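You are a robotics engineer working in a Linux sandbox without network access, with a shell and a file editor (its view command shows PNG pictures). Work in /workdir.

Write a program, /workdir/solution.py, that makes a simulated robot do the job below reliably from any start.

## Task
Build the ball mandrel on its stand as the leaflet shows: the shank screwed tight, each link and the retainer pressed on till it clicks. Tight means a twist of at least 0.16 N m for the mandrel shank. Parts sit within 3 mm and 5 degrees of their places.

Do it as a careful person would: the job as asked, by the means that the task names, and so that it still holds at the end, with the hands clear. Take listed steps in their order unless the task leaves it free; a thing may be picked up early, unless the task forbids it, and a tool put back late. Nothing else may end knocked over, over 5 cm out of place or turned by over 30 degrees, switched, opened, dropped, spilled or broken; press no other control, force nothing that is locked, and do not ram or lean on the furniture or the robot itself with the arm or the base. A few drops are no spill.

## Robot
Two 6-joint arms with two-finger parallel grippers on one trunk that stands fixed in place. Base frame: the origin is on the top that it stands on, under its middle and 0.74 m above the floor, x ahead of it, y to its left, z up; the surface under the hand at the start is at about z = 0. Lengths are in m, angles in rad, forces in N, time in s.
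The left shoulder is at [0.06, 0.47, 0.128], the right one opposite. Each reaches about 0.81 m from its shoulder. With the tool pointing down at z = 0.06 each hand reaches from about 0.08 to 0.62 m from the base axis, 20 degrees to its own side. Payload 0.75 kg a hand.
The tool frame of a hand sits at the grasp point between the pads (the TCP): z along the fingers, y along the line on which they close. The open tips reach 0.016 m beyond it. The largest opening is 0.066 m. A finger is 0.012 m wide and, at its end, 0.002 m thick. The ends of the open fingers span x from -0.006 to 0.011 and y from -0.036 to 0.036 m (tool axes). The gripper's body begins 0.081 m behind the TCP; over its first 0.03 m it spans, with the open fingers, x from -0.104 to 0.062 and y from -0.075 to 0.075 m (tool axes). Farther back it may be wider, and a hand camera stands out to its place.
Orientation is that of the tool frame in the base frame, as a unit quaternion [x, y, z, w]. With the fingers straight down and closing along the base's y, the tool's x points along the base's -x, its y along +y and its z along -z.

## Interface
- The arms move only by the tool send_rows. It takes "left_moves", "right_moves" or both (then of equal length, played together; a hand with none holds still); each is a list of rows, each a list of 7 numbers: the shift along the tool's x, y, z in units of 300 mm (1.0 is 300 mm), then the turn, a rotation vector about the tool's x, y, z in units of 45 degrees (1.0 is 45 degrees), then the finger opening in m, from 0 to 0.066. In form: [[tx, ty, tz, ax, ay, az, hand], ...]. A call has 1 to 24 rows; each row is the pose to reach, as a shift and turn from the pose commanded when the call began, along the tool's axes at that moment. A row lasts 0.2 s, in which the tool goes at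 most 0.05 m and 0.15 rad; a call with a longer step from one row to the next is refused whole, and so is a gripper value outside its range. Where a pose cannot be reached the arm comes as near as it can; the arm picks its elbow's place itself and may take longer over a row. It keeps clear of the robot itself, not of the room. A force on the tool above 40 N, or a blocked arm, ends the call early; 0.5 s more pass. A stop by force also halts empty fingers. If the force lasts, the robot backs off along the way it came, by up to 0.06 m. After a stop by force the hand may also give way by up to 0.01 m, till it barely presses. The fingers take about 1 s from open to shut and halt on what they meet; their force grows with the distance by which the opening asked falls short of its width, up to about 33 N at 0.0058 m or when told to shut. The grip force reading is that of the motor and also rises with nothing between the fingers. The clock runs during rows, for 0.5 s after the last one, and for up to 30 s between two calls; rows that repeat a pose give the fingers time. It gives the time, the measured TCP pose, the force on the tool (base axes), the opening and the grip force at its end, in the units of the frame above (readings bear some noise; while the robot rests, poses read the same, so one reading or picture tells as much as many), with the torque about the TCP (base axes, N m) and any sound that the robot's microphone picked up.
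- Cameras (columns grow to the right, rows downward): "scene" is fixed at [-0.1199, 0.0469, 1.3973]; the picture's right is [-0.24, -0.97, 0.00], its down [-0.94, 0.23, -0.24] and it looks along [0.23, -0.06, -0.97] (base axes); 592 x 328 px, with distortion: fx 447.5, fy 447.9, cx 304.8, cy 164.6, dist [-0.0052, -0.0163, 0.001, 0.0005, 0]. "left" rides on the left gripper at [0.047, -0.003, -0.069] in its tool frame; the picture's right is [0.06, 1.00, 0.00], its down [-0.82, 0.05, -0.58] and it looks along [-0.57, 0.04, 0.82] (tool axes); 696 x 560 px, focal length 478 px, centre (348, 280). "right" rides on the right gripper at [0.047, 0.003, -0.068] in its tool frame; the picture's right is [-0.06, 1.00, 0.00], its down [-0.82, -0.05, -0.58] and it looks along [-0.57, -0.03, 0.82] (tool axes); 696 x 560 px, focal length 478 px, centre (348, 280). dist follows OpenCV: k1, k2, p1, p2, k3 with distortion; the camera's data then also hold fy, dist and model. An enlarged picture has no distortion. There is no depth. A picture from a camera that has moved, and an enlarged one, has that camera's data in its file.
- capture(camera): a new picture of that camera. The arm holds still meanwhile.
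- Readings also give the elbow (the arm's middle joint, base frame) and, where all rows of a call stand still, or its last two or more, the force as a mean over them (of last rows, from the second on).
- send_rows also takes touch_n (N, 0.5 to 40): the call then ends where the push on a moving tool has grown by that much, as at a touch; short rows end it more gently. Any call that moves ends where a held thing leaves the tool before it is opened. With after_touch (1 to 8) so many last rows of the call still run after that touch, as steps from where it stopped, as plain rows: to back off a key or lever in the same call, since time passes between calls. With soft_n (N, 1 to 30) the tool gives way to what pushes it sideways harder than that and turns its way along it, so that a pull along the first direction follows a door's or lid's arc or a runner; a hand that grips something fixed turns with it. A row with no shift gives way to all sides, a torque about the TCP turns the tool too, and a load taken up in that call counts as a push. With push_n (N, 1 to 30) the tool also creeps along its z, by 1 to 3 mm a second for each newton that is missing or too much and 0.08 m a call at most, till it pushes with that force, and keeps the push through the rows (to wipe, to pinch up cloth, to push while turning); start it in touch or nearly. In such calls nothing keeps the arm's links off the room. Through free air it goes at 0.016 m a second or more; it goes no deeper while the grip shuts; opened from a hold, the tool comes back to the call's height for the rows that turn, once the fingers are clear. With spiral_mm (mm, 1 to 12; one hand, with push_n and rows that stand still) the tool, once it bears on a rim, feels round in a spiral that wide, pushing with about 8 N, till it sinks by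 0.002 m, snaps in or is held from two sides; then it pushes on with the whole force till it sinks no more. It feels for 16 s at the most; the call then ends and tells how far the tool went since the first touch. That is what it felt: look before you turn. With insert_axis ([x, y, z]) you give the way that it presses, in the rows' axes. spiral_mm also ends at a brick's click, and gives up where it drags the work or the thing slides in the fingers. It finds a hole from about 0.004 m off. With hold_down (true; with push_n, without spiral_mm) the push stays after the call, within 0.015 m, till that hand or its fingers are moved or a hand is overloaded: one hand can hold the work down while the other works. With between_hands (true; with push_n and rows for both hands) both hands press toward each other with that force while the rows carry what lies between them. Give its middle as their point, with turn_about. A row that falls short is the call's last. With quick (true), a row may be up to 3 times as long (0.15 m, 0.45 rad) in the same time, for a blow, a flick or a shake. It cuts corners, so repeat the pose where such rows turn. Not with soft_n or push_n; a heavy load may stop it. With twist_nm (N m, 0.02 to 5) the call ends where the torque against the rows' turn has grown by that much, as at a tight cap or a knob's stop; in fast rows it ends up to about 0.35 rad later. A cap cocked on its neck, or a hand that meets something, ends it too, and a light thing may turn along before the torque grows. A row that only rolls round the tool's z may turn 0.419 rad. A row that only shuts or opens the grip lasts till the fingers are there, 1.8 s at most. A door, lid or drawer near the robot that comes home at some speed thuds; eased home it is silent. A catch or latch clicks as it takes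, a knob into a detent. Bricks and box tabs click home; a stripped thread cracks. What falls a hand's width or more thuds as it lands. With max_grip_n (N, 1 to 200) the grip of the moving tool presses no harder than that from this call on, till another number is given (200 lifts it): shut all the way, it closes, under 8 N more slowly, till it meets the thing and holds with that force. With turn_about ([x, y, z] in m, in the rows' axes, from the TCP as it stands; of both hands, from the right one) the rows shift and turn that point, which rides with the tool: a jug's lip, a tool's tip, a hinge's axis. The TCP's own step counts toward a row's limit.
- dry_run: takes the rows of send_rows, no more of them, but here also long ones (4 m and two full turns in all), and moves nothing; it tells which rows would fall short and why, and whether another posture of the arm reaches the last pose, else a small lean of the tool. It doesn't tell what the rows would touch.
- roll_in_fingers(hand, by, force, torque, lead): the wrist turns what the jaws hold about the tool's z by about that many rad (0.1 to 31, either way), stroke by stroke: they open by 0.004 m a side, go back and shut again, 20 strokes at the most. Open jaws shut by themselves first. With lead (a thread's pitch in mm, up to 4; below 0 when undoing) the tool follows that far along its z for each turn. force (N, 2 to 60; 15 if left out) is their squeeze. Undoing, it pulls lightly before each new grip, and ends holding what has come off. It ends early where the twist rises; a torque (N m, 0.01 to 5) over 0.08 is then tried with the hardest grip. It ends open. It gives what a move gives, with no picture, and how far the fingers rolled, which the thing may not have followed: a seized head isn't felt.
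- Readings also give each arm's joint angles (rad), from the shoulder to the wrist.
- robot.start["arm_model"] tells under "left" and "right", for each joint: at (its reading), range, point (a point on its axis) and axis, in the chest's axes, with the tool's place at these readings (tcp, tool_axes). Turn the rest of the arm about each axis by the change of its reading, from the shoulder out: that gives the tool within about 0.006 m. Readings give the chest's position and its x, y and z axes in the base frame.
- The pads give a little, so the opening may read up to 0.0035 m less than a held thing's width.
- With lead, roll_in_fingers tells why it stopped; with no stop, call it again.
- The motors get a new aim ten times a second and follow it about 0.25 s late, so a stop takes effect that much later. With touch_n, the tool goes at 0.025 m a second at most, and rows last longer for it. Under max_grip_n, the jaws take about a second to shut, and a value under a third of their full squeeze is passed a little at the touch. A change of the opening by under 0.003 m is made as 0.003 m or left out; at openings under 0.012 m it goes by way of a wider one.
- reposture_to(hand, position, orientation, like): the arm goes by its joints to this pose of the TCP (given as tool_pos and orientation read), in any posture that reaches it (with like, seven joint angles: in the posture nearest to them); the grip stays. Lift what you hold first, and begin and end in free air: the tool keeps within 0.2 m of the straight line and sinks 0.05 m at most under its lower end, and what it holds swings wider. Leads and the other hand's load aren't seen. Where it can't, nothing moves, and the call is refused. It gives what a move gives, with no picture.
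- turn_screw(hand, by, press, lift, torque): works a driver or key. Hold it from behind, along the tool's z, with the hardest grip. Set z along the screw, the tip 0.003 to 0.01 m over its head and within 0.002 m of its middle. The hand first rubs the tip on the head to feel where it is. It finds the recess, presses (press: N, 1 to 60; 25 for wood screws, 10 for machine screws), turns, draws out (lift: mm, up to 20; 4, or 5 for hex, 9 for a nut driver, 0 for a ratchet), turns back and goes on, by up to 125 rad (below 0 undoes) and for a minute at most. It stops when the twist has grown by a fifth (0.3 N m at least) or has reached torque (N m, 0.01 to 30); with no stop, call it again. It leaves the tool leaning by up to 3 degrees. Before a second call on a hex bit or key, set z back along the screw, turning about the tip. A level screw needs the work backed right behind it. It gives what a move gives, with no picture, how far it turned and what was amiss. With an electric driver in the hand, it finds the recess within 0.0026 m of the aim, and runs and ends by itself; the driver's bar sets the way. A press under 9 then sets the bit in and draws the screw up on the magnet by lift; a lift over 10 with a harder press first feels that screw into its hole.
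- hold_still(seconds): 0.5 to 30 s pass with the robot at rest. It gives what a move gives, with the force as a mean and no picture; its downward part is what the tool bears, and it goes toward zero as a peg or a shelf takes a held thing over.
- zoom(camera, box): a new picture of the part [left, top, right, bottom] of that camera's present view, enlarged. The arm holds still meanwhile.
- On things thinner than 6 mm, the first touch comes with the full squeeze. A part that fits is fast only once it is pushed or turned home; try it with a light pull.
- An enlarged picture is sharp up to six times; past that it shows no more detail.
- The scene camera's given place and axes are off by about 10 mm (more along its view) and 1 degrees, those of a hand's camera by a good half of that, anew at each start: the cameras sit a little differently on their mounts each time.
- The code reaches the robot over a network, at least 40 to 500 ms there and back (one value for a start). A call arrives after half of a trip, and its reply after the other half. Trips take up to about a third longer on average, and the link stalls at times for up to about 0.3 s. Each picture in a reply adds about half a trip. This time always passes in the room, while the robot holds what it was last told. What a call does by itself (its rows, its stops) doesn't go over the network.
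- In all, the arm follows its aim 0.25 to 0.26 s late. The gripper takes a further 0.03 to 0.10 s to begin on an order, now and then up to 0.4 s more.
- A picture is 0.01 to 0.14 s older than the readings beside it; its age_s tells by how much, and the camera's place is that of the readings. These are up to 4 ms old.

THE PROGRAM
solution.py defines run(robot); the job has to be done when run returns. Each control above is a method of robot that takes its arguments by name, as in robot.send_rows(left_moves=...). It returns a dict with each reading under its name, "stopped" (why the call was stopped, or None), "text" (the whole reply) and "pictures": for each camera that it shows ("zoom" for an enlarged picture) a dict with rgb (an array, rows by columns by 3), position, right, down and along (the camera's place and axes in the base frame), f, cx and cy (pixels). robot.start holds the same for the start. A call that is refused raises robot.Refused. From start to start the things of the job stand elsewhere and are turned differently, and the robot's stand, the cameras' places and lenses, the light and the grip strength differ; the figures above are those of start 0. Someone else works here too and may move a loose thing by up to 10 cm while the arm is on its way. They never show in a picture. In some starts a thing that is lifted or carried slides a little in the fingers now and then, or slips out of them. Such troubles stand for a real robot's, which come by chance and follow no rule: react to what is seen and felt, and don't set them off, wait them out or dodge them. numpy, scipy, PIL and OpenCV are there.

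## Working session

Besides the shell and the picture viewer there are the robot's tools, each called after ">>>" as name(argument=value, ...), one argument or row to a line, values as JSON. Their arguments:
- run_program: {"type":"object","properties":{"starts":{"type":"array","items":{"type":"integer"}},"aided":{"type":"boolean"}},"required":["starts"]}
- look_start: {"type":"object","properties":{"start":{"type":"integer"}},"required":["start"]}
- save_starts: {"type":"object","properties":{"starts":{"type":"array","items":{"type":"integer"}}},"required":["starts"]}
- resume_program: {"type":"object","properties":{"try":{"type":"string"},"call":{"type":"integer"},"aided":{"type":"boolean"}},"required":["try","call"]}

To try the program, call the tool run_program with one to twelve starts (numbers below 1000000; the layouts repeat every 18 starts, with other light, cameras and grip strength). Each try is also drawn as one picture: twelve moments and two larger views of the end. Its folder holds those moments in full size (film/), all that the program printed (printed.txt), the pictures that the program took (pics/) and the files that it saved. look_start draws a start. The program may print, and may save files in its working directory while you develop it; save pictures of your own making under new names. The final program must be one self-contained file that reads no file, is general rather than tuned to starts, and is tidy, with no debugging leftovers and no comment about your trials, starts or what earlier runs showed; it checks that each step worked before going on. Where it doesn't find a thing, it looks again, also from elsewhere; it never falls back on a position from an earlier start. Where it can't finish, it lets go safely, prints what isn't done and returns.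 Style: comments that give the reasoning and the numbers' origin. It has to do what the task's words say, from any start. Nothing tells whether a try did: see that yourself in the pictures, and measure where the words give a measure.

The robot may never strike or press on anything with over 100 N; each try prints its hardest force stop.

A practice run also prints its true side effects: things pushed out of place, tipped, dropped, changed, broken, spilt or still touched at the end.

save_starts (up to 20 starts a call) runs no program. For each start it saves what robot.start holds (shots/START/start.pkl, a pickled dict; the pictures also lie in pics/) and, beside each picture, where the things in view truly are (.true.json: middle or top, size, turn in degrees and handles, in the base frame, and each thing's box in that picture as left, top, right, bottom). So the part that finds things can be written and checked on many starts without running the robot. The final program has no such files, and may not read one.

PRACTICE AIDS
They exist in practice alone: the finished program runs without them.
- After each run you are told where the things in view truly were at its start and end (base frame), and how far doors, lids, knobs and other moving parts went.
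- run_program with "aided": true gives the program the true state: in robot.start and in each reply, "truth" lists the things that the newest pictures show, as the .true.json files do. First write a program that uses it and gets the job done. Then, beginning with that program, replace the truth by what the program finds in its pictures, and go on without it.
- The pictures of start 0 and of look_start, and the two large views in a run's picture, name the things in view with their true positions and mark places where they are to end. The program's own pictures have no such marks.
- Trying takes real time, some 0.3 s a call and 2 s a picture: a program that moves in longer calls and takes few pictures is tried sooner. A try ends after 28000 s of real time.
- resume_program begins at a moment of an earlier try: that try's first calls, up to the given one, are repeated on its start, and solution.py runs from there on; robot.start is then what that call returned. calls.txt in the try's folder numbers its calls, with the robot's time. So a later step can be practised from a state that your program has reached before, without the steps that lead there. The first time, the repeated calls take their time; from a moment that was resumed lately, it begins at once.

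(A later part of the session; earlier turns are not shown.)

View /workdir/tmp/m0.png

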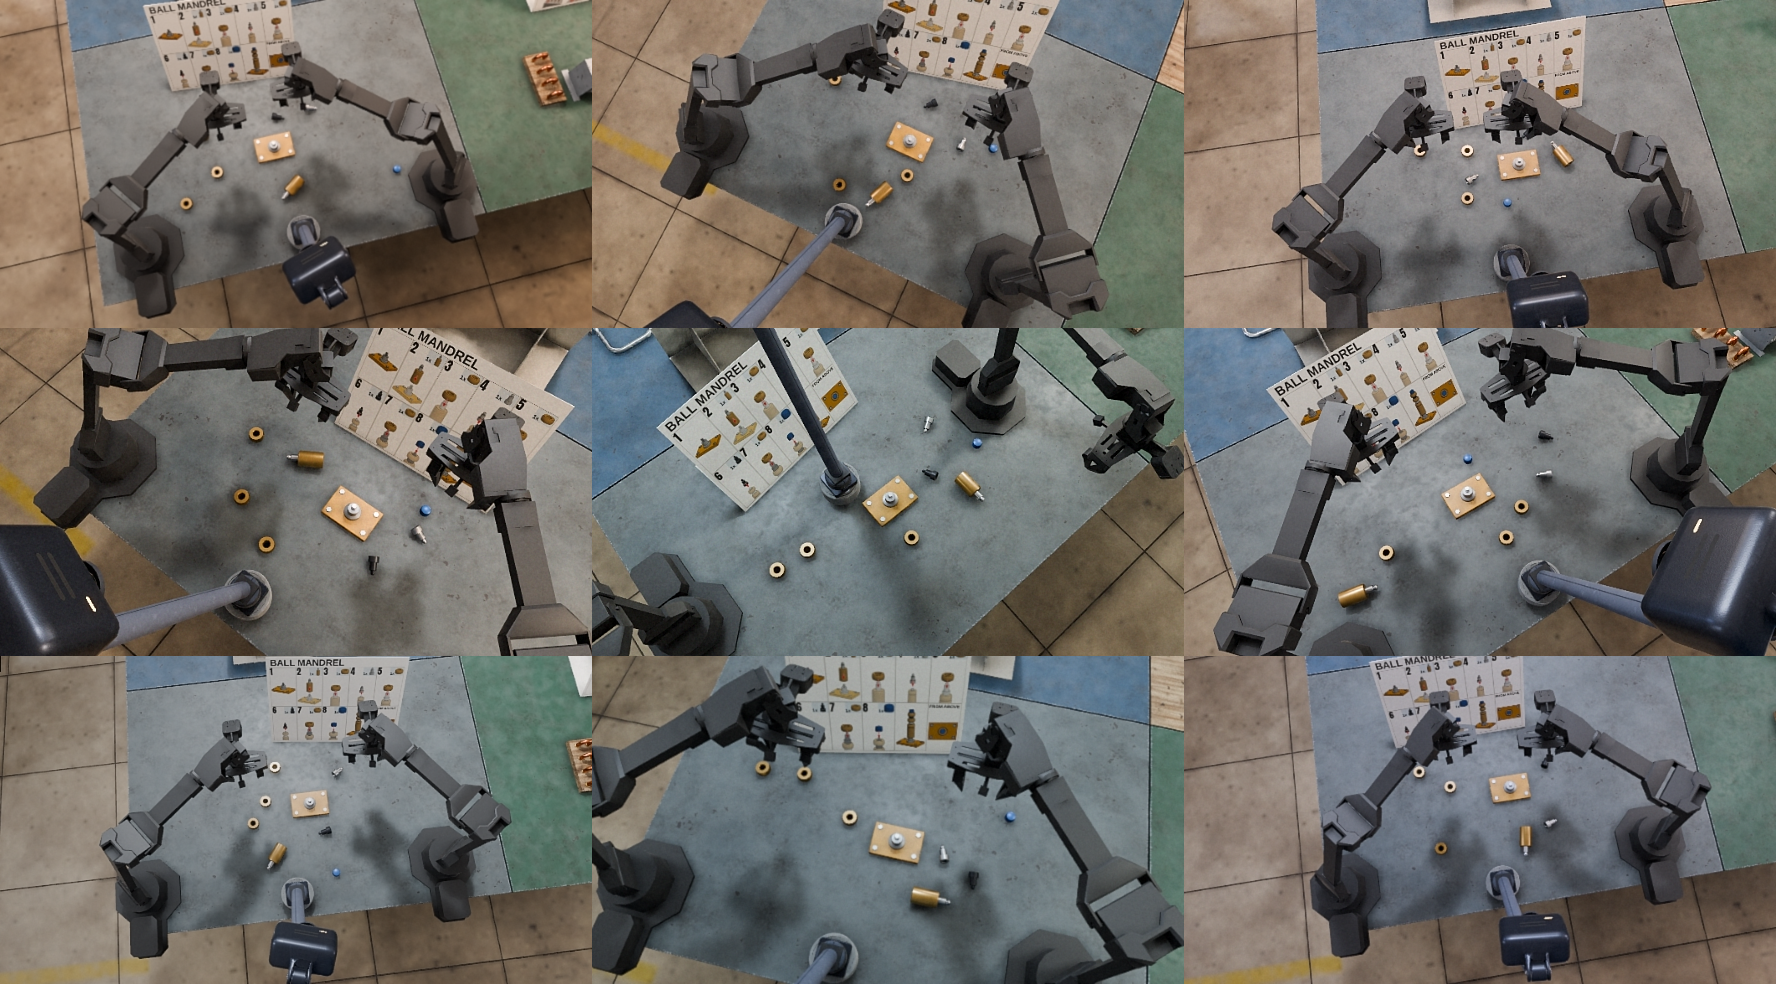

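View /workdir/tmp/m1.png

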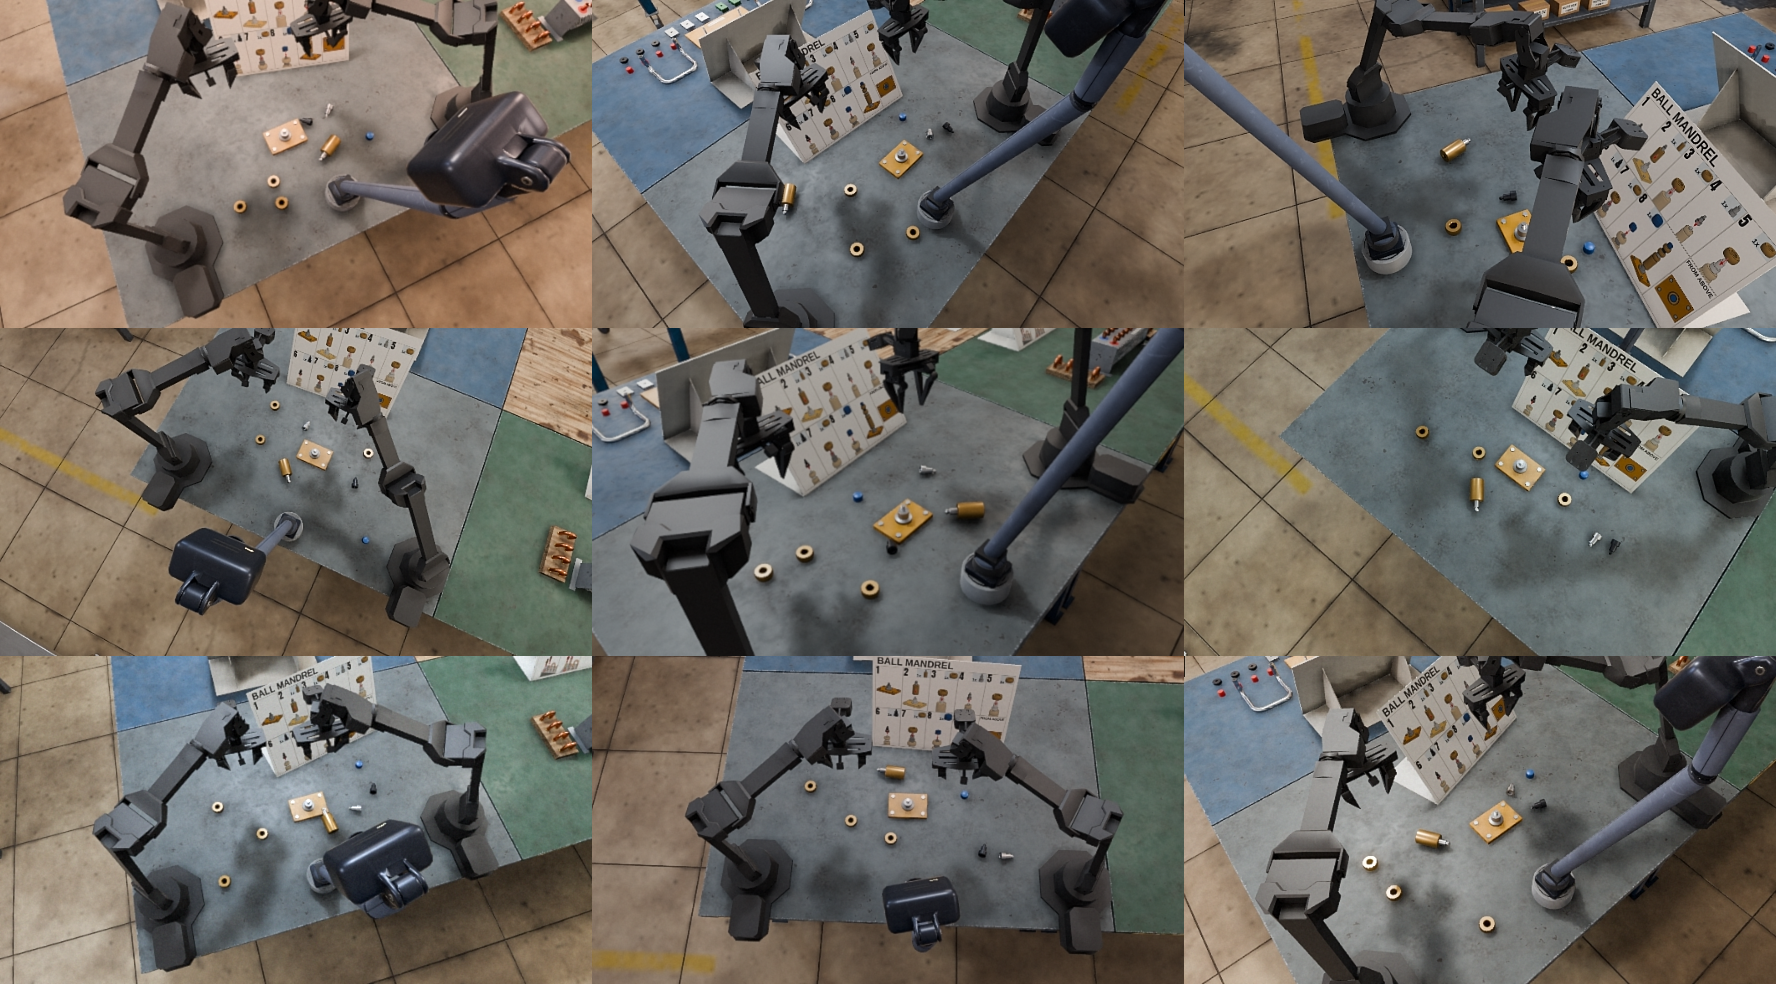

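```bash
cd /workdir; python3 -c "
import cv2,numpy as np
rows=[]
for i in (4,14):
    s=cv2.resize(cv2.imread(f'shots/{i}/pics/000_scene.png'),(1010,560))
    rows.append(np.hstack([s,cv2.resize(cv2.imread(f'shots/{i}/pics/000_left.png'),(500,560)),cv2.resize(cv2.imread(f'shots/{i}/pics/000_right.png'),(500,560))]))
cv2.imwrite('tmp/a.png',np.vstack(rows))
"
cat > solution.py <<'EOF'
import numpy as np, cv2, json
def proj(p, X):
    d=np.array(X)-p['position']
    return p['cx']+p['f']*d@p['right']/(d@p['along']), p['cy']+p['f']*d@p['down']/(d@p['along'])
def run(robot):
    print([a for a in dir(robot) if not a.startswith('_')])
    T=robot.start['truth']
    print(T)
    for cam in ('left','right'):
        r=robot.zoom(camera=cam, box=[0,280,348,560])
        r=robot.zoom(camera=cam, box=[348,280,696,560])
    print(r['text'])
    print({k:(v if k!='rgb' else v.shape) for k,v in r['pictures']['zoom'].items()})
    print(r.keys())
    p=robot.start['pictures']['scene']
    things=T if isinstance(T,list) else T['things']
    for t in things:
        if t['name']=='leaflet':
            u,v=proj(p,t['centre'])
            r=robot.zoom(camera='scene', box=[max(0,u-100),max(0,v-60),min(592,u+100),min(328,v+60)])
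            print({k:(v if k!='rgb' else v.shape) for k,v in r['pictures']['zoom'].items()})
EOF
```

```text
(no output)
```

View /workdir/tmp/a.png

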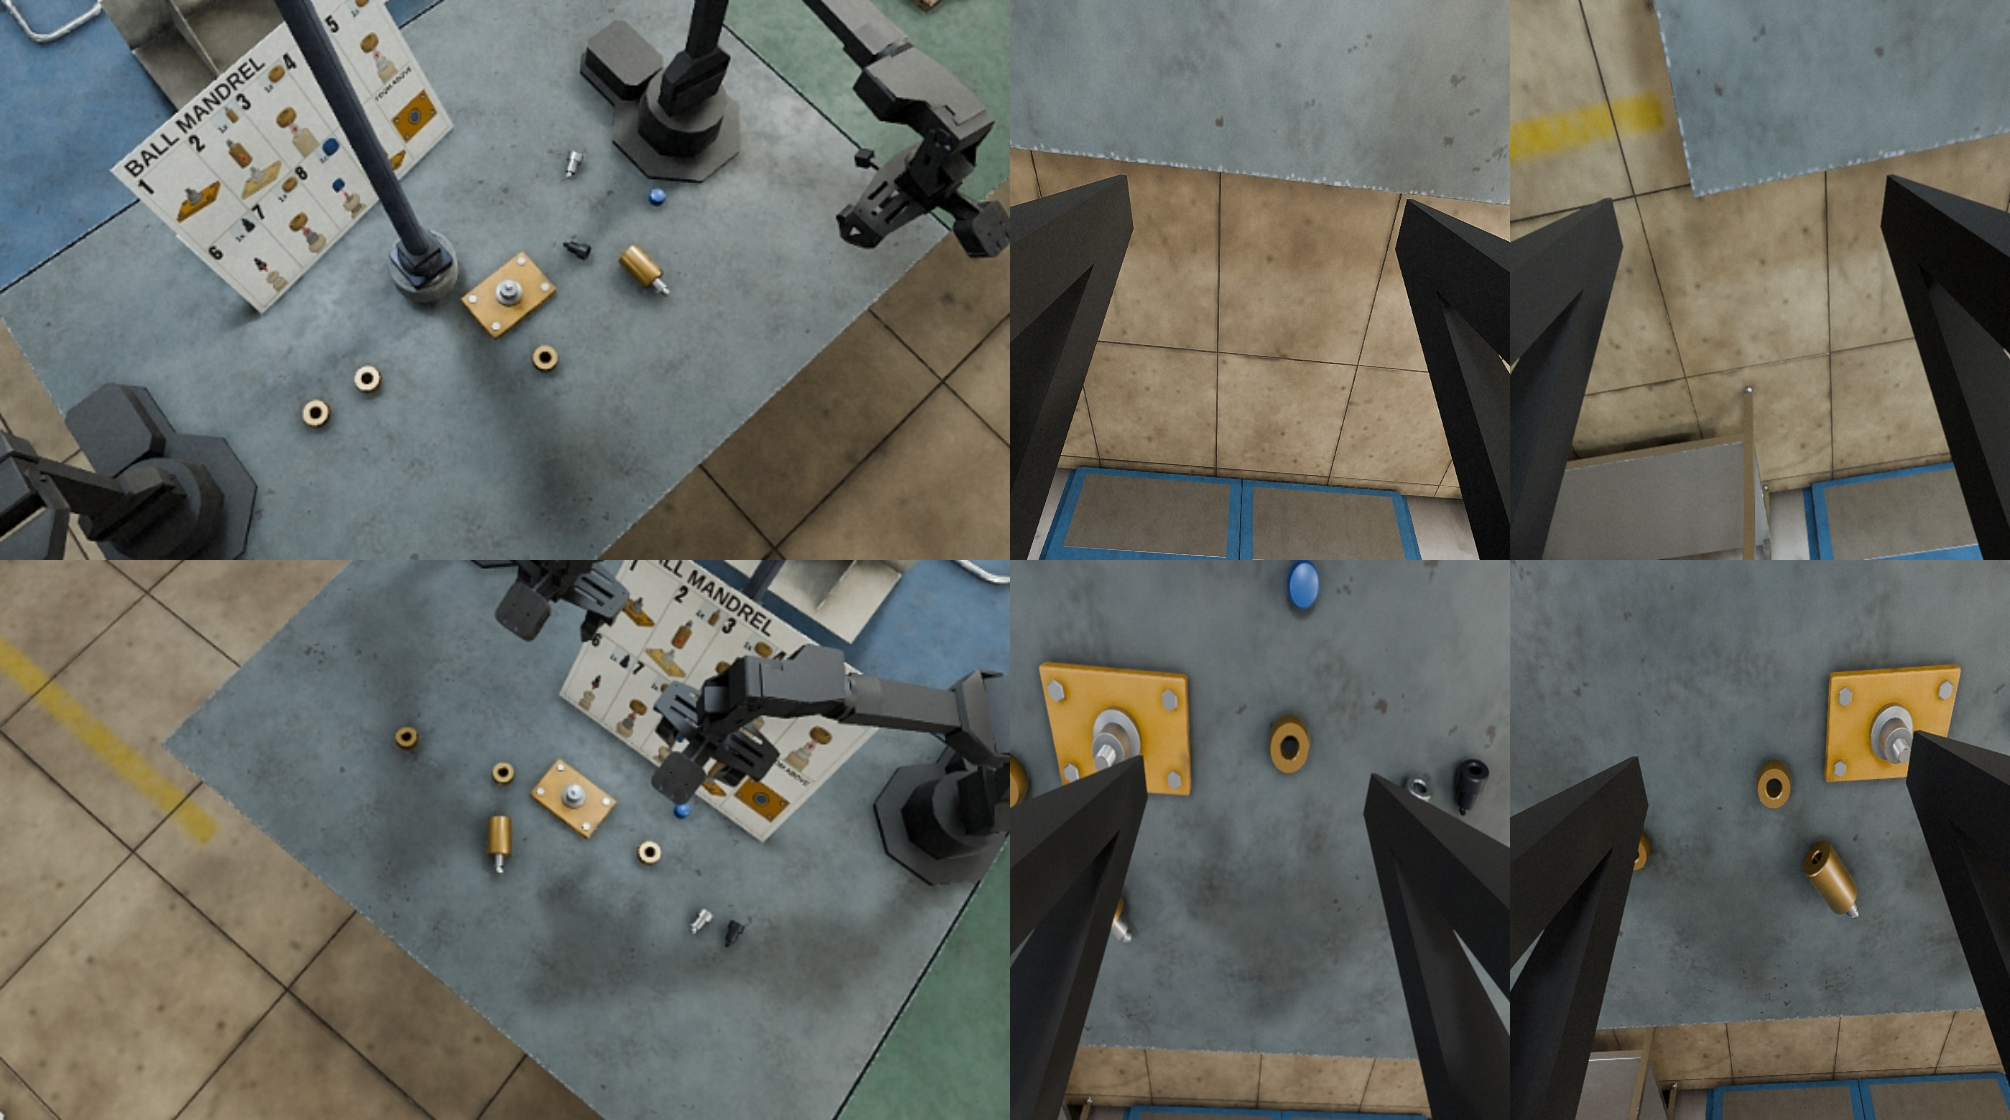

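>>> run_program(
  starts=[2,16],
  aided=true,
)

```text
start 2: the program ran to its end; ended at 1 s after 5 calls; force stops 0; side effects: none; picture: runs/003_start2/film.png
truly, at the start (base frame, m): mandrel ball middle [0.355, 0.076, 0.009], turned 34.0 degrees; mandrel ball middle [0.207, 0.096, 0.009], turned -163.0 degrees; mandrel ball middle [0.378, 0.22, 0.009], turned 141.0 degrees; mandrel shank middle [0.304, -0.203, 0.019], turned 27.0 degrees; steel mandrel link middle [0.266, 0.073, 0.01], turned -63.0 degrees; black mandrel link middle [0.386, -0.116, 0.01], turned 126.0 degrees; blue ball retainer middle [0.177, -0.019, 0.009], turned 170.0 degrees; leaflet middle [0.54, -0.09, 0.133], turned -88.0 degrees
truly, at the end (base frame, m): mandrel ball middle [0.355, 0.076, 0.009], turned 34.0 degrees; mandrel ball middle [0.207, 0.096, 0.009], turned -163.0 degrees; mandrel ball middle [0.378, 0.22, 0.009], turned 141.0 degrees; mandrel shank middle [0.304, -0.203, 0.019], turned 27.0 degrees; steel mandrel link middle [0.266, 0.073, 0.01], turned -63.0 degrees; black mandrel link middle [0.386, -0.116, 0.01], turned 126.0 degrees; blue ball retainer middle [0.177, -0.019, 0.009], turned 170.0 degrees; leaflet middle [0.54, -0.09, 0.133], turned -88.0 degrees
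['Refused', 'start']
[{'name': 'mandrel ball', 'centre': [0.355, 0.076, 0.009], 'size': [0.037, 0.037, 0.017], 'yaw': 34.0, 'tilt': 0, 'foot_top_z': [0.0, 0.017]}, {'name': 'mandrel ball', 'centre': [0.207, 0.096, 0.009], 'size': [0.037, 0.037, 0.017], 'yaw': -163.0, 'tilt': 0, 'foot_top_z': [0.0, 0.017]}, {'name': 'mandrel ball', 'centre': [0.378, 0.22, 0.009], 'size': [0.037, 0.037, 0.017], 'yaw': 141.0, 'tilt': 0, 'foot_top_z': [0.0, 0.017]}, {'name': 'mandrel shank', 'centre': [0.304, -0.203, 0.019], 'size': [0.038, 0.038, 0.088], 'yaw': 27.0, 'tilt': 90, 'foot_top_z': [0.0, 0.038]}, {'name': 'steel mandrel link', 'centre': [0.266, 0.073, 0.01], 'size': [0.024, 0.024, 0.042], 'yaw': -63.0, 'tilt': 103, 'foot_top_z': [-0.006, 0.026]}, {'name': 'black mandrel link', 'centre': [0.386, -0.116, 0.01], 'size': [0.024, 0.024, 0.042], 'yaw': 126.0, 'tilt': 103, 'foot_top_z': [-0.006, 0.026]}, {'name': 'blue ball retainer', 'centre': [0.177, -0.019, 0.009], 'size': [0.024, 0.024, 0.018], 'yaw': 170.0, 'tilt': 0, 'foot_top_z': [0.0, 0.018]}, {'name': 'leaflet', 'centre': [0.54, -0.09, 0.133], 'size': [0.42, 0.193, 0.265], 'yaw': -88.0, 'tilt': 0, 'foot_top_z': [0.0, 0.265]}]
2.00 times; it has an f, cx and cy of its own
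{'position': array([ 0.24  , -0.0388,  0.3419]), 'right': array([ 0.0544,  0.9985, -0.0145]), 'down': array([ 0.8202, -0.0364,  0.571 ]), 'along': array([ 0.5695, -0.043 , -0.8208]), 'f': 956.4, 'cx': 0.0, 'cy': 0.0, 'age_s': 0.044, 'rgb': (560, 696, 3)}
dict_keys(['stopped', 'text', '2.00 times; it has an f, cx and cy of its own', 'truth', 'pictures'])
{'position': array([-0.1203,  0.0701,  1.3226]), 'right': array([-0.1524, -0.9883,  0.    ]), 'down': array([-0.9398,  0.145 , -0.3095]), 'along': array([ 0.3059, -0.0472, -0.9509]), 'f': 1220.8, 'cx': 243.5, 'cy': 415.2, 'age_s': 0.055, 'rgb': (328, 592, 3)}

start 16: the program ran to its end; ended at 2 s after 5 calls; force stops 0; side effects: none; picture: runs/003_start16/film.png
truly, at the start (base frame, m): mandrel ball middle [0.341, 0.337, 0.009], turned -123.0 degrees; mandrel ball middle [0.179, 0.076, 0.009], turned -99.0 degrees; mandrel ball middle [0.231, 0.201, 0.009], turned -92.0 degrees; mandrel shank middle [0.398, 0.085, 0.019], turned 83.0 degrees; steel mandrel link middle [0.136, -0.272, 0.01], turned -88.0 degrees; black mandrel link middle [0.154, -0.203, 0.01], turned -17.0 degrees; blue ball retainer middle [0.33, -0.149, 0.009], turned -55.0 degrees; leaflet middle [0.579, -0.064, 0.133], turned -93.0 degrees
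truly, at the end (base frame, m): mandrel ball middle [0.341, 0.337, 0.009], turned -123.0 degrees; mandrel ball middle [0.179, 0.076, 0.009], turned -99.0 degrees; mandrel ball middle [0.231, 0.201, 0.009], turned -92.0 degrees; mandrel shank middle [0.398, 0.085, 0.019], turned 83.0 degrees; steel mandrel link middle [0.136, -0.272, 0.01], turned -88.0 degrees; black mandrel link middle [0.154, -0.203, 0.01], turned -17.0 degrees; blue ball retainer middle [0.33, -0.149, 0.009], turned -55.0 degrees; leaflet middle [0.579, -0.064, 0.133], turned -93.0 degrees
['Refused', 'start']
[{'name': 'mandrel ball', 'centre': [0.341, 0.337, 0.009], 'size': [0.037, 0.037, 0.017], 'yaw': -123.0, 'tilt': 0, 'foot_top_z': [0.0, 0.017]}, {'name': 'mandrel ball', 'centre': [0.179, 0.076, 0.009], 'size': [0.037, 0.037, 0.017], 'yaw': -99.0, 'tilt': 0, 'foot_top_z': [0.0, 0.017]}, {'name': 'mandrel ball', 'centre': [0.231, 0.201, 0.009], 'size': [0.037, 0.037, 0.017], 'yaw': -92.0, 'tilt': 0, 'foot_top_z': [0.0, 0.017]}, {'name': 'mandrel shank', 'centre': [0.398, 0.085, 0.019], 'size': [0.038, 0.038, 0.088], 'yaw': 83.0, 'tilt': 90, 'foot_top_z': [0.0, 0.038]}, {'name': 'steel mandrel link', 'centre': [0.136, -0.272, 0.01], 'size': [0.024, 0.024, 0.042], 'yaw': -88.0, 'tilt': 103, 'foot_top_z': [-0.006, 0.026]}, {'name': 'black mandrel link', 'centre': [0.154, -0.203, 0.01], 'size': [0.024, 0.024, 0.042], 'yaw': -17.0, 'tilt': 103, 'foot_top_z': [-0.006, 0.026]}, {'name': 'blue ball retainer', 'centre': [0.33, -0.149, 0.009], 'size': [0.024, 0.024, 0.018], 'yaw': -55.0, 'tilt': 0, 'foot_top_z': [0.0, 0.018]}, {'name': 'leaflet', 'centre': [0.579, -0.064, 0.133], 'size': [0.42, 0.193, 0.265], 'yaw': -93.0, 'tilt': 0, 'foot_top_z': [0.0, 0.265]}]
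2.00 times; it has an f, cx and cy of its own
{'position': array([ 0.2214, -0.1018,  0.3574]), 'right': array([ 0.0543,  0.9984, -0.012 ]), 'down': array([ 0.8205, -0.0378,  0.5704]), 'along': array([ 0.569 , -0.0407, -0.8213]), 'f': 956.4, 'cx': 0.0, 'cy': 0.0, 'age_s': 0.042, 'rgb': (560, 696, 3)}
dict_keys(['stopped', 'text', '2.00 times; it has an f, cx and cy of its own', 'truth', 'pictures'])
{'position': array([-0.2153,  0.0313,  1.3263]), 'right': array([ 0.0259, -0.9997,  0.    ]), 'down': array([-0.9462, -0.0246, -0.3227]), 'along': array([ 0.3226,  0.0084, -0.9465]), 'f': 1321.6, 'cx': 185.4, 'cy': 492.8, 'age_s': 0.081, 'rgb': (328, 592, 3)}
```

```bash
cd /workdir; ls -R runs/003_start2; cat runs/003_start2/calls.txt; python3 -c "
import cv2,numpy as np,glob
for s in (2,16):
    f=sorted(glob.glob(f'runs/003_start{s}/pics/*zoom*.png')); print(f)
    ims=[cv2.imread(x) for x in f[:4]]
    a=np.vstack([np.hstack(ims[:2])[::-1,::-1],np.hstack(ims[2:4])[::-1,::-1]])
    cv2.imwrite(f'tmp/l{s}.png',a)
"
```

```text
runs/003_start2:
calls.txt
film
film.png
pics
printed.txt
solution.py

runs/003_start2/film:
00_0s.png
01_0s.png
02_0s.png
03_0s.png
04_0s.png
05_0s.png
06_1s.png
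07_1s.png
08_1s.png
09_1s.png
10_1s.png
11_1s.png

runs/003_start2/pics:
000_left.json
000_left.png
000_right.json
000_right.png
000_scene.json
000_scene.png
001_zoom.json
001_zoom.png
002_zoom.json
002_zoom.png
003_zoom.json
003_zoom.png
004_zoom.json
004_zoom.png
005_zoom.json
005_zoom.png
1 0.1 s zoom
2 0.3 s zoom
3 0.6 s zoom
4 0.8 s zoom
5 1.1 s zoom
['runs/003_start2/pics/001_zoom.png', 'runs/003_start2/pics/002_zoom.png', 'runs/003_start2/pics/003_zoom.png', 'runs/003_start2/pics/004_zoom.png', 'runs/003_start2/pics/005_zoom.png']
['runs/003_start16/pics/001_zoom.png', 'runs/003_start16/pics/002_zoom.png', 'runs/003_start16/pics/003_zoom.png', 'runs/003_start16/pics/004_zoom.png', 'runs/003_start16/pics/005_zoom.png']
```

View /workdir/tmp/l2.png

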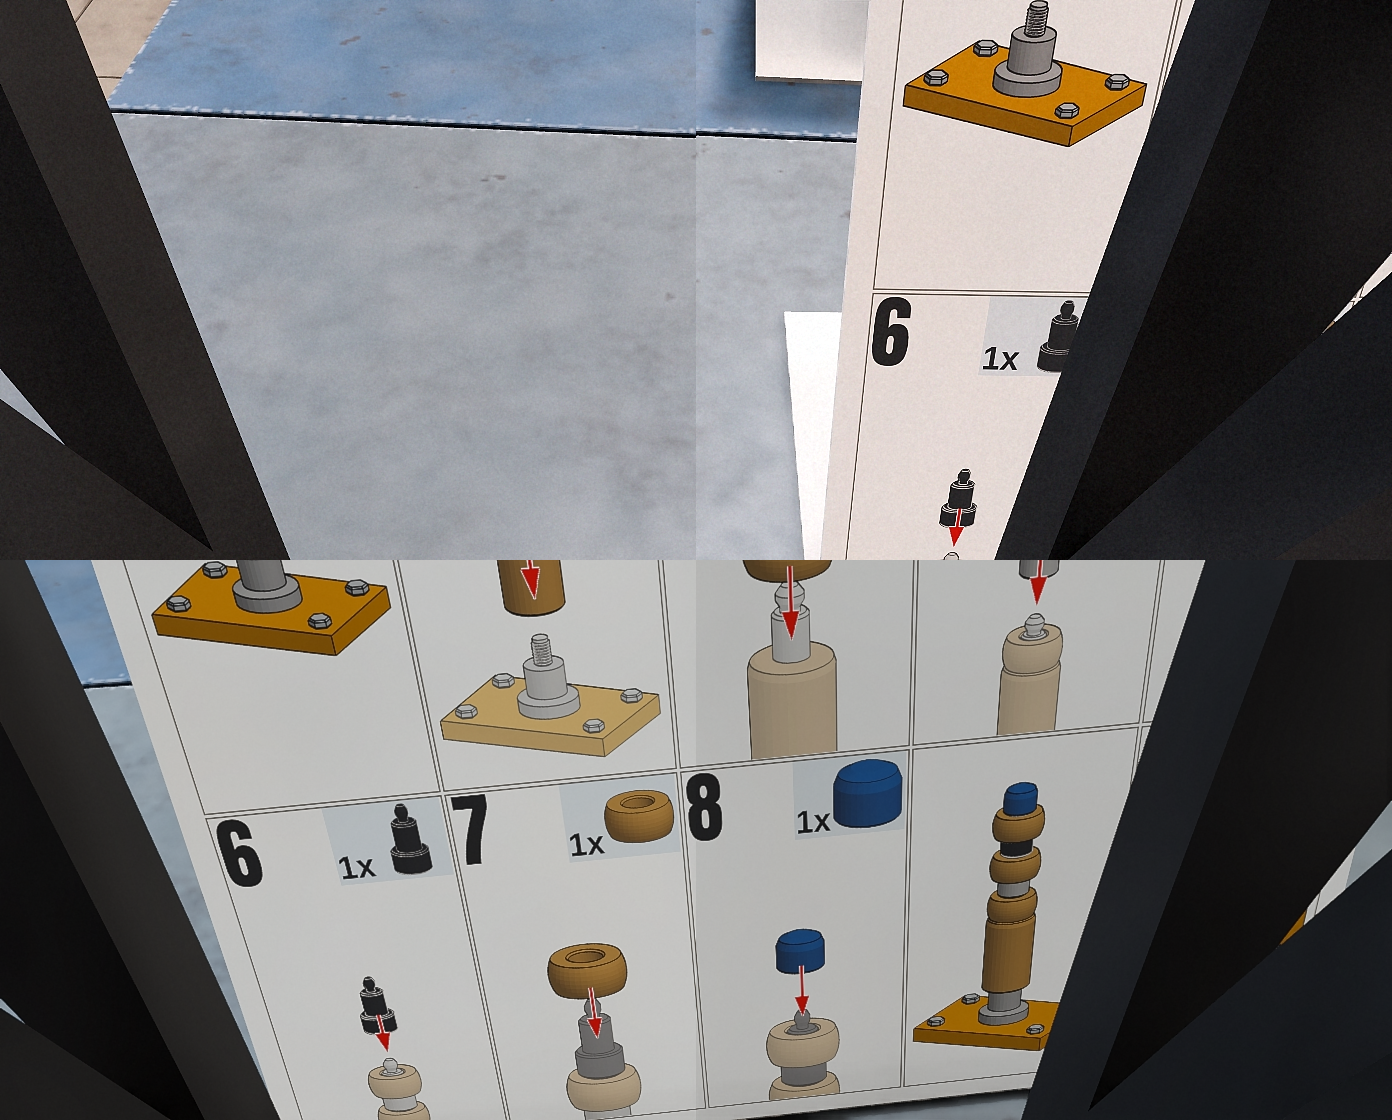

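```bash
cd /workdir; cat > tmp/ortho.py <<'EOF'
import cv2,numpy as np,json,pickle
def proj(p,X):
    d=X-p['position']; z=d@p['along']; x=d@p['right']/z; y=d@p['down']/z
    if 'dist' in p:
        k1,k2,p1,p2,k3=p['dist']; r=x*x+y*y; g=1+k1*r+k2*r*r+k3*r**3
        x,y=x*g+2*p1*x*y+p2*(r+2*x*x), y*g+p1*(r+2*y*y)+2*p2*x*y
    return np.stack([p['cx']+p['f']*x,p['cy']+p.get('fy',p['f'])*y],-1)
L=[]
for i in range(18):
    p=pickle.load(open(f'shots/{i}/start.pkl','rb'))['pictures']['scene']
    t=json.load(open(f'shots/{i}/pics/000_scene.true.json'))['things']
    s=0.002
    xs=0.6-np.arange(350)*s; ys=0.45-np.arange(450)*s
    X=np.stack(np.broadcast_arrays(xs[:,None],ys[None,:],0.01),-1)
    uv=proj(p,X).astype(np.float32)-0.5
    o=cv2.remap(p['rgb'],uv[...,0],uv[...,1],cv2.INTER_LINEAR)
    h=cv2.cvtColor(o,cv2.COLOR_RGB2HSV)
    m=((h[...,0]>8)&(h[...,0]<26)&(h[...,1]>80)&(h[...,2]>140)).astype(np.uint8)
    n,lab,st,c=cv2.connectedComponentsWithStats(m)
    for k in range(1,n):
        if 900<st[k,4]<2800:
            r=cv2.minAreaRect(np.argwhere(lab==k).astype(np.float32))
            x,y=0.6-r[0][0]*s,0.45-r[0][1]*s
            print(i,'%.3f %.3f'%(x,y),np.round(np.array(r[1])*s,3),round(r[2]),'reach %.3f'%np.hypot(x-0.06,0.47-abs(y)))
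    lf=[x for x in t if x['name']=='leaflet']
    lf=lf[0] if lf else dict(centre=[-0.17,0.0,0.133],yaw=90)
    a=np.radians(lf['yaw']); ex=np.array([np.cos(a),np.sin(a),0]); ey=np.array([-np.sin(a),np.cos(a),0])
    u=np.linspace(-0.23,0.23,330); v=np.linspace(1.05,-0.05,230)
    X=np.array([*lf['centre'][:2],0])+u[None,:,None]*ex+(-0.0965+0.15*v[:,None,None])*ey+0.265*v[:,None,None]*np.array([0,0,1])
    uv=proj(p,X).astype(np.float32)-0.5
    L.append(cv2.remap(p['rgb'],uv[...,0],uv[...,1],cv2.INTER_CUBIC)[...,::-1])
cv2.imwrite('tmp/a.png',np.vstack([np.hstack(L[r*6:r*6+6]) for r in range(3)]))
EOF
python3 tmp/ortho.py
```

```text
0 0.286 0.049 [0.122 0.076] 90 reach 0.478
1 0.292 -0.083 [0.122 0.08 ] 90 reach 0.451
1 -0.083 0.264 [0.28 0.03] 90 reach 0.251
2 0.285 -0.086 [0.12  0.074] 90 reach 0.445
3 0.268 -0.068 [0.12  0.076] 90 reach 0.453
4 0.077 0.065 [0.078 0.118] 0 reach 0.405
8 0.300 -0.084 [0.112 0.068] 90 reach 0.455
9 0.237 0.066 [0.124 0.074] 90 reach 0.441
10 0.188 -0.042 [0.116 0.076] 90 reach 0.447
11 0.291 -0.070 [0.096 0.078] 90 reach 0.462
12 0.288 0.041 [0.118 0.072] 90 reach 0.486
13 0.250 -0.033 [0.122 0.08 ] 90 reach 0.477
14 0.421 -0.042 [0.074 0.12 ] 0 reach 0.560
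16 0.283 0.009 [0.118 0.074] 90 reach 0.512
17 0.229 -0.046 [0.124 0.078] 90 reach 0.456
```

View /workdir/tmp/a.png

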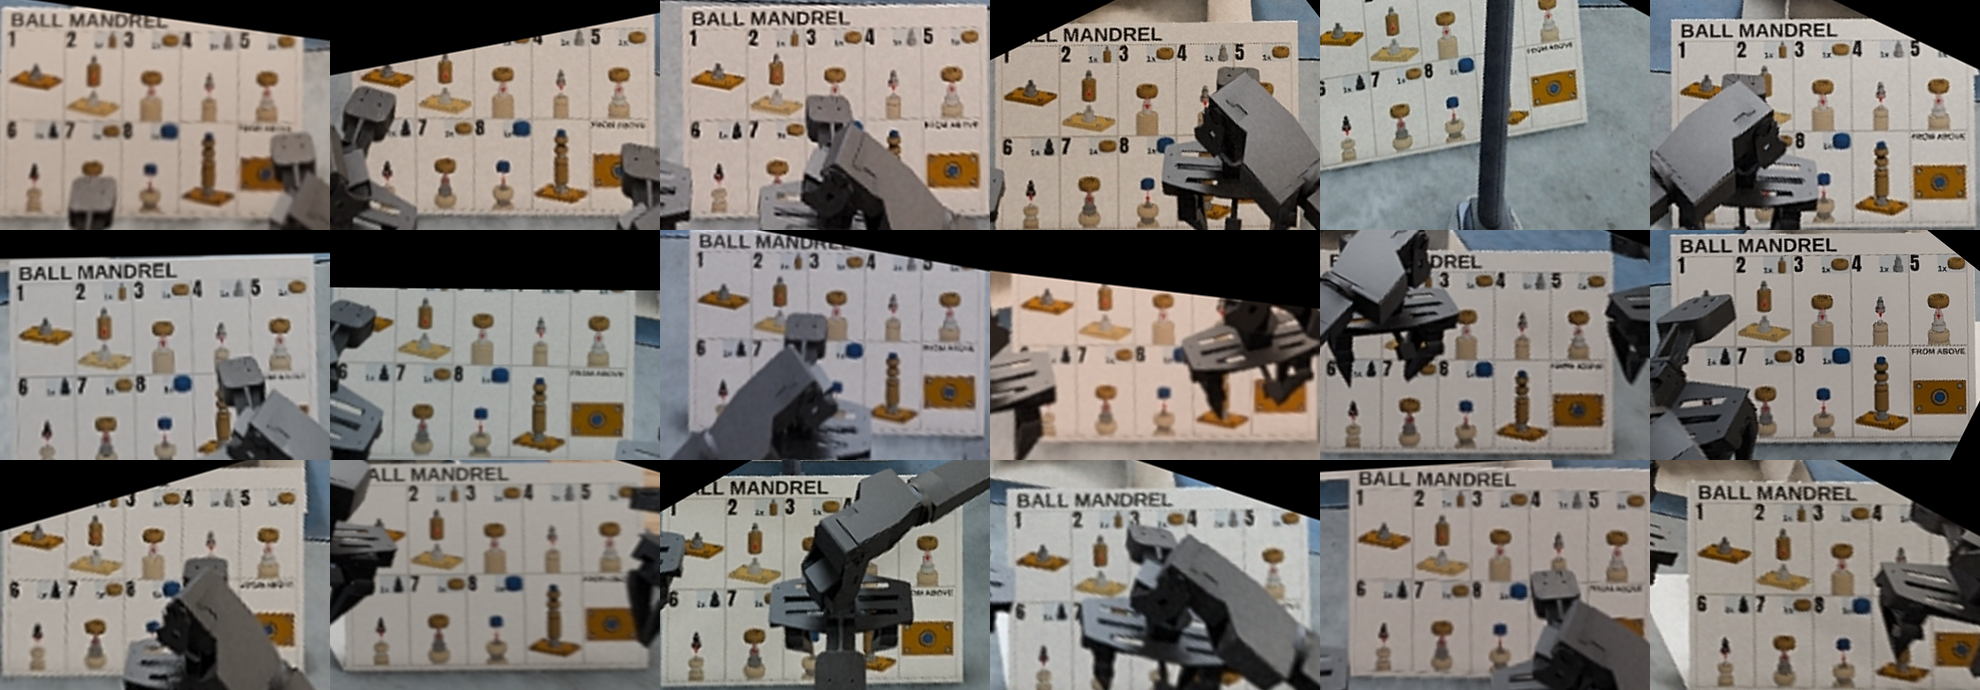

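```bash
cd /workdir; mkdir -p dev; cat > dev/base0.py <<'EOF'
import numpy as np, cv2, json, pickle, os, sys
from scipy.spatial.transform import Rotation as Rot
np.set_printoptions(precision=4, suppress=True, linewidth=200)
def rv(v): return Rot.from_rotvec(v).as_matrix()
def lg(R): return Rot.from_matrix(R).as_rotvec()
def unit(v): v=np.asarray(v,float); return v/np.linalg.norm(v)
DOWN=np.diag([-1.,1,-1])
def pose(yaw,pitch=0):
    # pitch>0: fingers point forward (along yaw)
    return rv([0,0,np.radians(yaw)])@rv([0,-np.radians(pitch),0])@DOWN
LOG=[]
class Arm:
    def __init__(s,robot,h):
        s.r=robot; s.h=h; s.read(robot.start); s.pc=s.p.copy(); s.Rc=s.R.copy(); s.g=robot.start[h+'_gripper_width']; s.g=min(s.g,0.066)
    def read(s,r):
        s.last=r; s.p=np.array(r[s.h+'_tool_pos']); s.R=Rot.from_quat(r[s.h+'_orientation']).as_matrix()
        s.F=np.array(r[s.h+'_ft_force']); s.w=r[s.h+'_gripper_width']; s.q=np.array(r[s.h+'_joint angles'])
    def go(s,p=None,R=None,g=None,step=0.03,astep=0.12,hold=0,**kw):
        p=s.pc if p is None else np.array(p,float); R=s.Rc if R is None else R
        if g is not None: s.g=g
        n=max(1,int(np.ceil(max(np.linalg.norm(p-s.pc)/step,np.linalg.norm(lg(s.Rc.T@R))/astep))))
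        while n>0:
            k=min(n,24-hold); d=s.Rc.T@(p-s.pc); a=lg(s.Rc.T@R)
            rows=[[*(d*i/n/0.3),*(a*i/n/(np.pi/4)),s.g] for i in range(1,k+1)]
            if k==n: rows+=[rows[-1]]*hold
            r=s.r.send_rows(**{s.h+'_moves':[[float(x) for x in w] for w in rows]},**kw)
            s.pc=s.pc+s.Rc@d*k/n; s.Rc=s.Rc@rv(a*k/n); n-=k; s.read(r)
            if r['stopped']: 
                s.pc=s.p.copy(); s.Rc=s.R.copy(); break
        return r
    def rep(s,t=''):
        print(t,s.h,'err mm',np.round((s.p-s.pc)*1e3,1),'deg',np.round(np.degrees(lg(s.R@s.Rc.T)),2),'F',s.F,'w',s.w,s.last['stopped'] or '')
    def pic(s,tag,cam=None,box=None):
        r=s.r.capture(camera=cam or s.h) if box is None else s.r.zoom(camera=cam or s.h,box=box)
        p=list(r['pictures'].values())[0]
        LOG.append(dict(tag=tag,hand=s.h,cam=cam or s.h,pic=p,p=s.p,R=s.R,q=s.q,w=s.w,truth=r.get('truth')))
        return r
def thing(T,name,k=0): return [t for t in T if name in t['name']][k]
def dump(): pickle.dump(LOG,open('log.pkl','wb'))
EOF
cat dev/base0.py > solution.py; cat >> solution.py <<'EOF'
def run(robot):
    T=robot.start['truth']
    print(os.getcwd(), os.path.exists('/workdir/dev/base0.py'))
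    A=Arm(robot,'right'); L=Arm(robot,'left')
    L.go([0.3,0.33,0.23],pose(0)); L.rep('away'); print(L.last['text'], list(L.last.keys()), list(L.last['pictures']))
    def look(A,X,yaw,pitch,d,tag):
        R=pose(yaw,pitch); cam=np.array([0.047,0,-0.069]); al=unit([-0.57,0,0.82]); dn=unit([-0.82,0,-0.57])
        p=np.array(X)-R@(cam+d*al)
        A.go(p,R,hold=2); A.rep(tag); r=A.pic(tag)
        return r
    st=thing(T,'steel')['centre']; bl=thing(T,'black')['centre']
    r=look(A,st,0,0,0.15,'steel'); print(r['text'],list(r.keys()))
    A.pic('steelz',box=[232,187,464,373])
    look(A,st,0,-20,0.14,'steel2'); A.pic('steelz2',box=[232,187,464,373])
    look(A,st,70,0,0.14,'steel3'); A.pic('steelz3',box=[232,187,464,373])
    look(A,bl,0,0,0.15,'black'); A.pic('blackz',box=[232,187,464,373])
    look(A,[0.286,0.049,0.03],45,0,0.2,'stand'); 
    look(A,[0.286,0.049,0.03],45,25,0.2,'stand2'); A.pic('standz',box=[174,140,522,420])
    A.go(A.pc+[0,-0.1,0.08])
    look(A,thing(T,'retainer')['centre'],30,0,0.15,'ret'); A.pic('retz',box=[232,187,464,373])
    for d in (0.001,0.001,0.001,0.001,-0.001,-0.001,-0.001,-0.001,-0.001,-0.001):
        A.go(A.pc+[d,0,0],hold=1); A.rep('x%g'%d)
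    for g in (0.05,0.037,0.024,0.012,0.0):
        A.go(g=g,hold=3); A.pic('g%g'%g); A.rep('g')
    L.go([0.25,0.2,0.2])
    look(L,thing(T,'ball',1)['centre'],-45,0,0.15,'ball'); L.pic('ballz',box=[232,187,464,373])
    L.go([0.2,0.1,0.15])
    look(L,thing(T,'shank')['centre'],-135,0,0.18,'shank'); L.pic('shankz',box=[174,140,522,420])
    dump()
EOF
```

```text
(no output)
```

>>> run_program(
  starts=[0],
  aided=true,
)

```text
start 0: the program ran to its end; ended at 62 s after 50 calls; force stops 0; side effects: none; picture: runs/004_start0/film.png
truly, at the start (base frame, m): mandrel ball middle [0.378, 0.243, 0.009], turned 76.0 degrees; mandrel ball middle [0.248, 0.221, 0.009], turned -169.0 degrees; mandrel ball middle [0.172, 0.333, 0.009], turned -177.0 degrees; mandrel shank middle [0.141, 0.006, 0.019], turned 127.0 degrees; steel mandrel link middle [0.39, -0.117, 0.01], turned -103.0 degrees; black mandrel link middle [0.383, -0.007, 0.01], turned -112.0 degrees; blue ball retainer middle [0.127, -0.337, 0.009], turned -135.0 degrees; leaflet middle [0.633, 0.098, 0.133], turned -95.0 degrees
truly, at the end (base frame, m): mandrel ball middle [0.378, 0.243, 0.009], turned 76.0 degrees; mandrel ball middle [0.248, 0.221, 0.009], turned -169.0 degrees; mandrel shank middle [0.141, 0.006, 0.019], turned 127.0 degrees; steel mandrel link middle [0.39, -0.117, 0.01], turned -103.0 degrees; black mandrel link middle [0.383, -0.007, 0.01], turned -112.0 degrees; blue ball retainer middle [0.127, -0.337, 0.009], turned -135.0 degrees; leaflet middle [0.633, 0.098, 0.133], turned -95.0 degrees
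rque', 'left_gripper_width', 'left_grasp_force', 'left_joint angles', 'left_elbow', 'right_tool_pos', 'right_orientation', 'right_ft_force', 'right_ft_torque', 'right_gripper_width', 'right_grasp_force', 'right_joint angles', 'right_elbow', "left joints allow a turn about the tool's z of", 'chest position', 'chest axes', 'truth', 'pictures'] []
steel right err mm [-1.7  1.2  4. ] deg [-0.11  0.11 -0.11] F [3.1 5.2 0.6] w 0.066 
taken ['stopped', 'text', 'taken', 'truth', 'pictures']
steel2 right err mm [-2.3 -1.   5. ] deg [ 0.32 -0.42 -0.17] F [-8.2 -7.5 -1.3] w 0.066 
steel3 right err mm [ 0.7  0.7 -6.3] deg [-0.43  0.82 -0.62] F [ 8.1  8.7 -1.5] w 0.066 
black right err mm [-0.6 -2.3  2.6] deg [-0.   -0.23  0.23] F [ -7.1 -13.1  -2.5] w 0.066 
stand right err mm [  0.1   0.8 -11.6] deg [-1.17  0.13 -0.33] F [ 3.7  9.4 -2. ] w 0.066 
stand2 right err mm [ 1.  -0.9 -6.9] deg [-0.99 -0.15 -0.29] F [ 3.5 11.6 -1.4] w 0.066 
ret right err mm [15.1 28.  12. ] deg [ 2.58 -2.99  1.46] F [ 1.5  5.3 -0.2] w 0.066 
x0.001 right err mm [14.2 27.4 11.5] deg [ 2.52 -2.76  1.58] F [0.  3.8 2.1] w 0.066 
x0.001 right err mm [13.7 26.8 11.4] deg [ 2.41 -2.79  1.58] F [-0.5  0.3 -0.2] w 0.066 
x0.001 right err mm [12.6 26.7 11.3] deg [ 2.3  -2.83  1.47] F [0.1 1.  0.2] w 0.066 
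x0.001 right err mm [13.1 26.4 11.5] deg [ 2.41 -2.79  1.58] F [-0.1  0.5 -0.3] w 0.066 
x-0.001 right err mm [14.1 26.4 11.5] deg [ 2.27 -2.71  1.58] F [ 0.5  0.7 -0.1] w 0.066 
x-0.001 right err mm [14.7 26.4 11.4] deg [ 2.27 -2.71  1.58] F [ 1.3  1.8 -0.3] w 0.066 
x-0.001 right err mm [14.4 26.6 11.5] deg [ 2.38 -2.68  1.58] F [ 2.7  5.3 -1. ] w 0.066 
x-0.001 right err mm [13.7 27.  11.3] deg [ 2.38 -2.68  1.58] F [ 0.5  1.2 -0.8] w 0.066 
x-0.001 right err mm [14.6 26.9 11.3] deg [ 2.38 -2.68  1.58] F [ 1.3  1.3 -0.3] w 0.066 
x-0.001 right err mm [14.3 27.2 11.3] deg [ 2.38 -2.68  1.58] F [ 0.9  0.9 -0.8] w 0.066 
g right err mm [14.1 27.2 11.3] deg [ 2.36 -3.05  1.47] F [ 1.1  1.5 -0.8] w 0.05 
g right err mm [14.1 27.1 11.2] deg [ 2.33 -2.94  1.47] F [-0.4  1.9 -0.4] w 0.037 
g right err mm [14.  27.  11.2] deg [ 2.33 -2.94  1.47] F [ 0.4  1.5 -0.3] w 0.024 
g right err mm [14.  26.9 11.1] deg [ 2.33 -2.94  1.47] F [ 0.4  2.7 -0.3] w 0.012 
g right err mm [14.  26.8 11. ] deg [ 2.22 -2.97  1.47] F [ 0.4  1.3 -0.2] w 0.0 
ball left err mm [ 2.4 -2.3  5.4] deg [-0.73 -0.57  0.08] F [-0.8 -0.8  3.9] w 0.066 
shank left err mm [1.9 2.5 1.2] deg [ 0.54 -0.4   0.54] F [-1.5  9.2  0. ] w 0.066
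```

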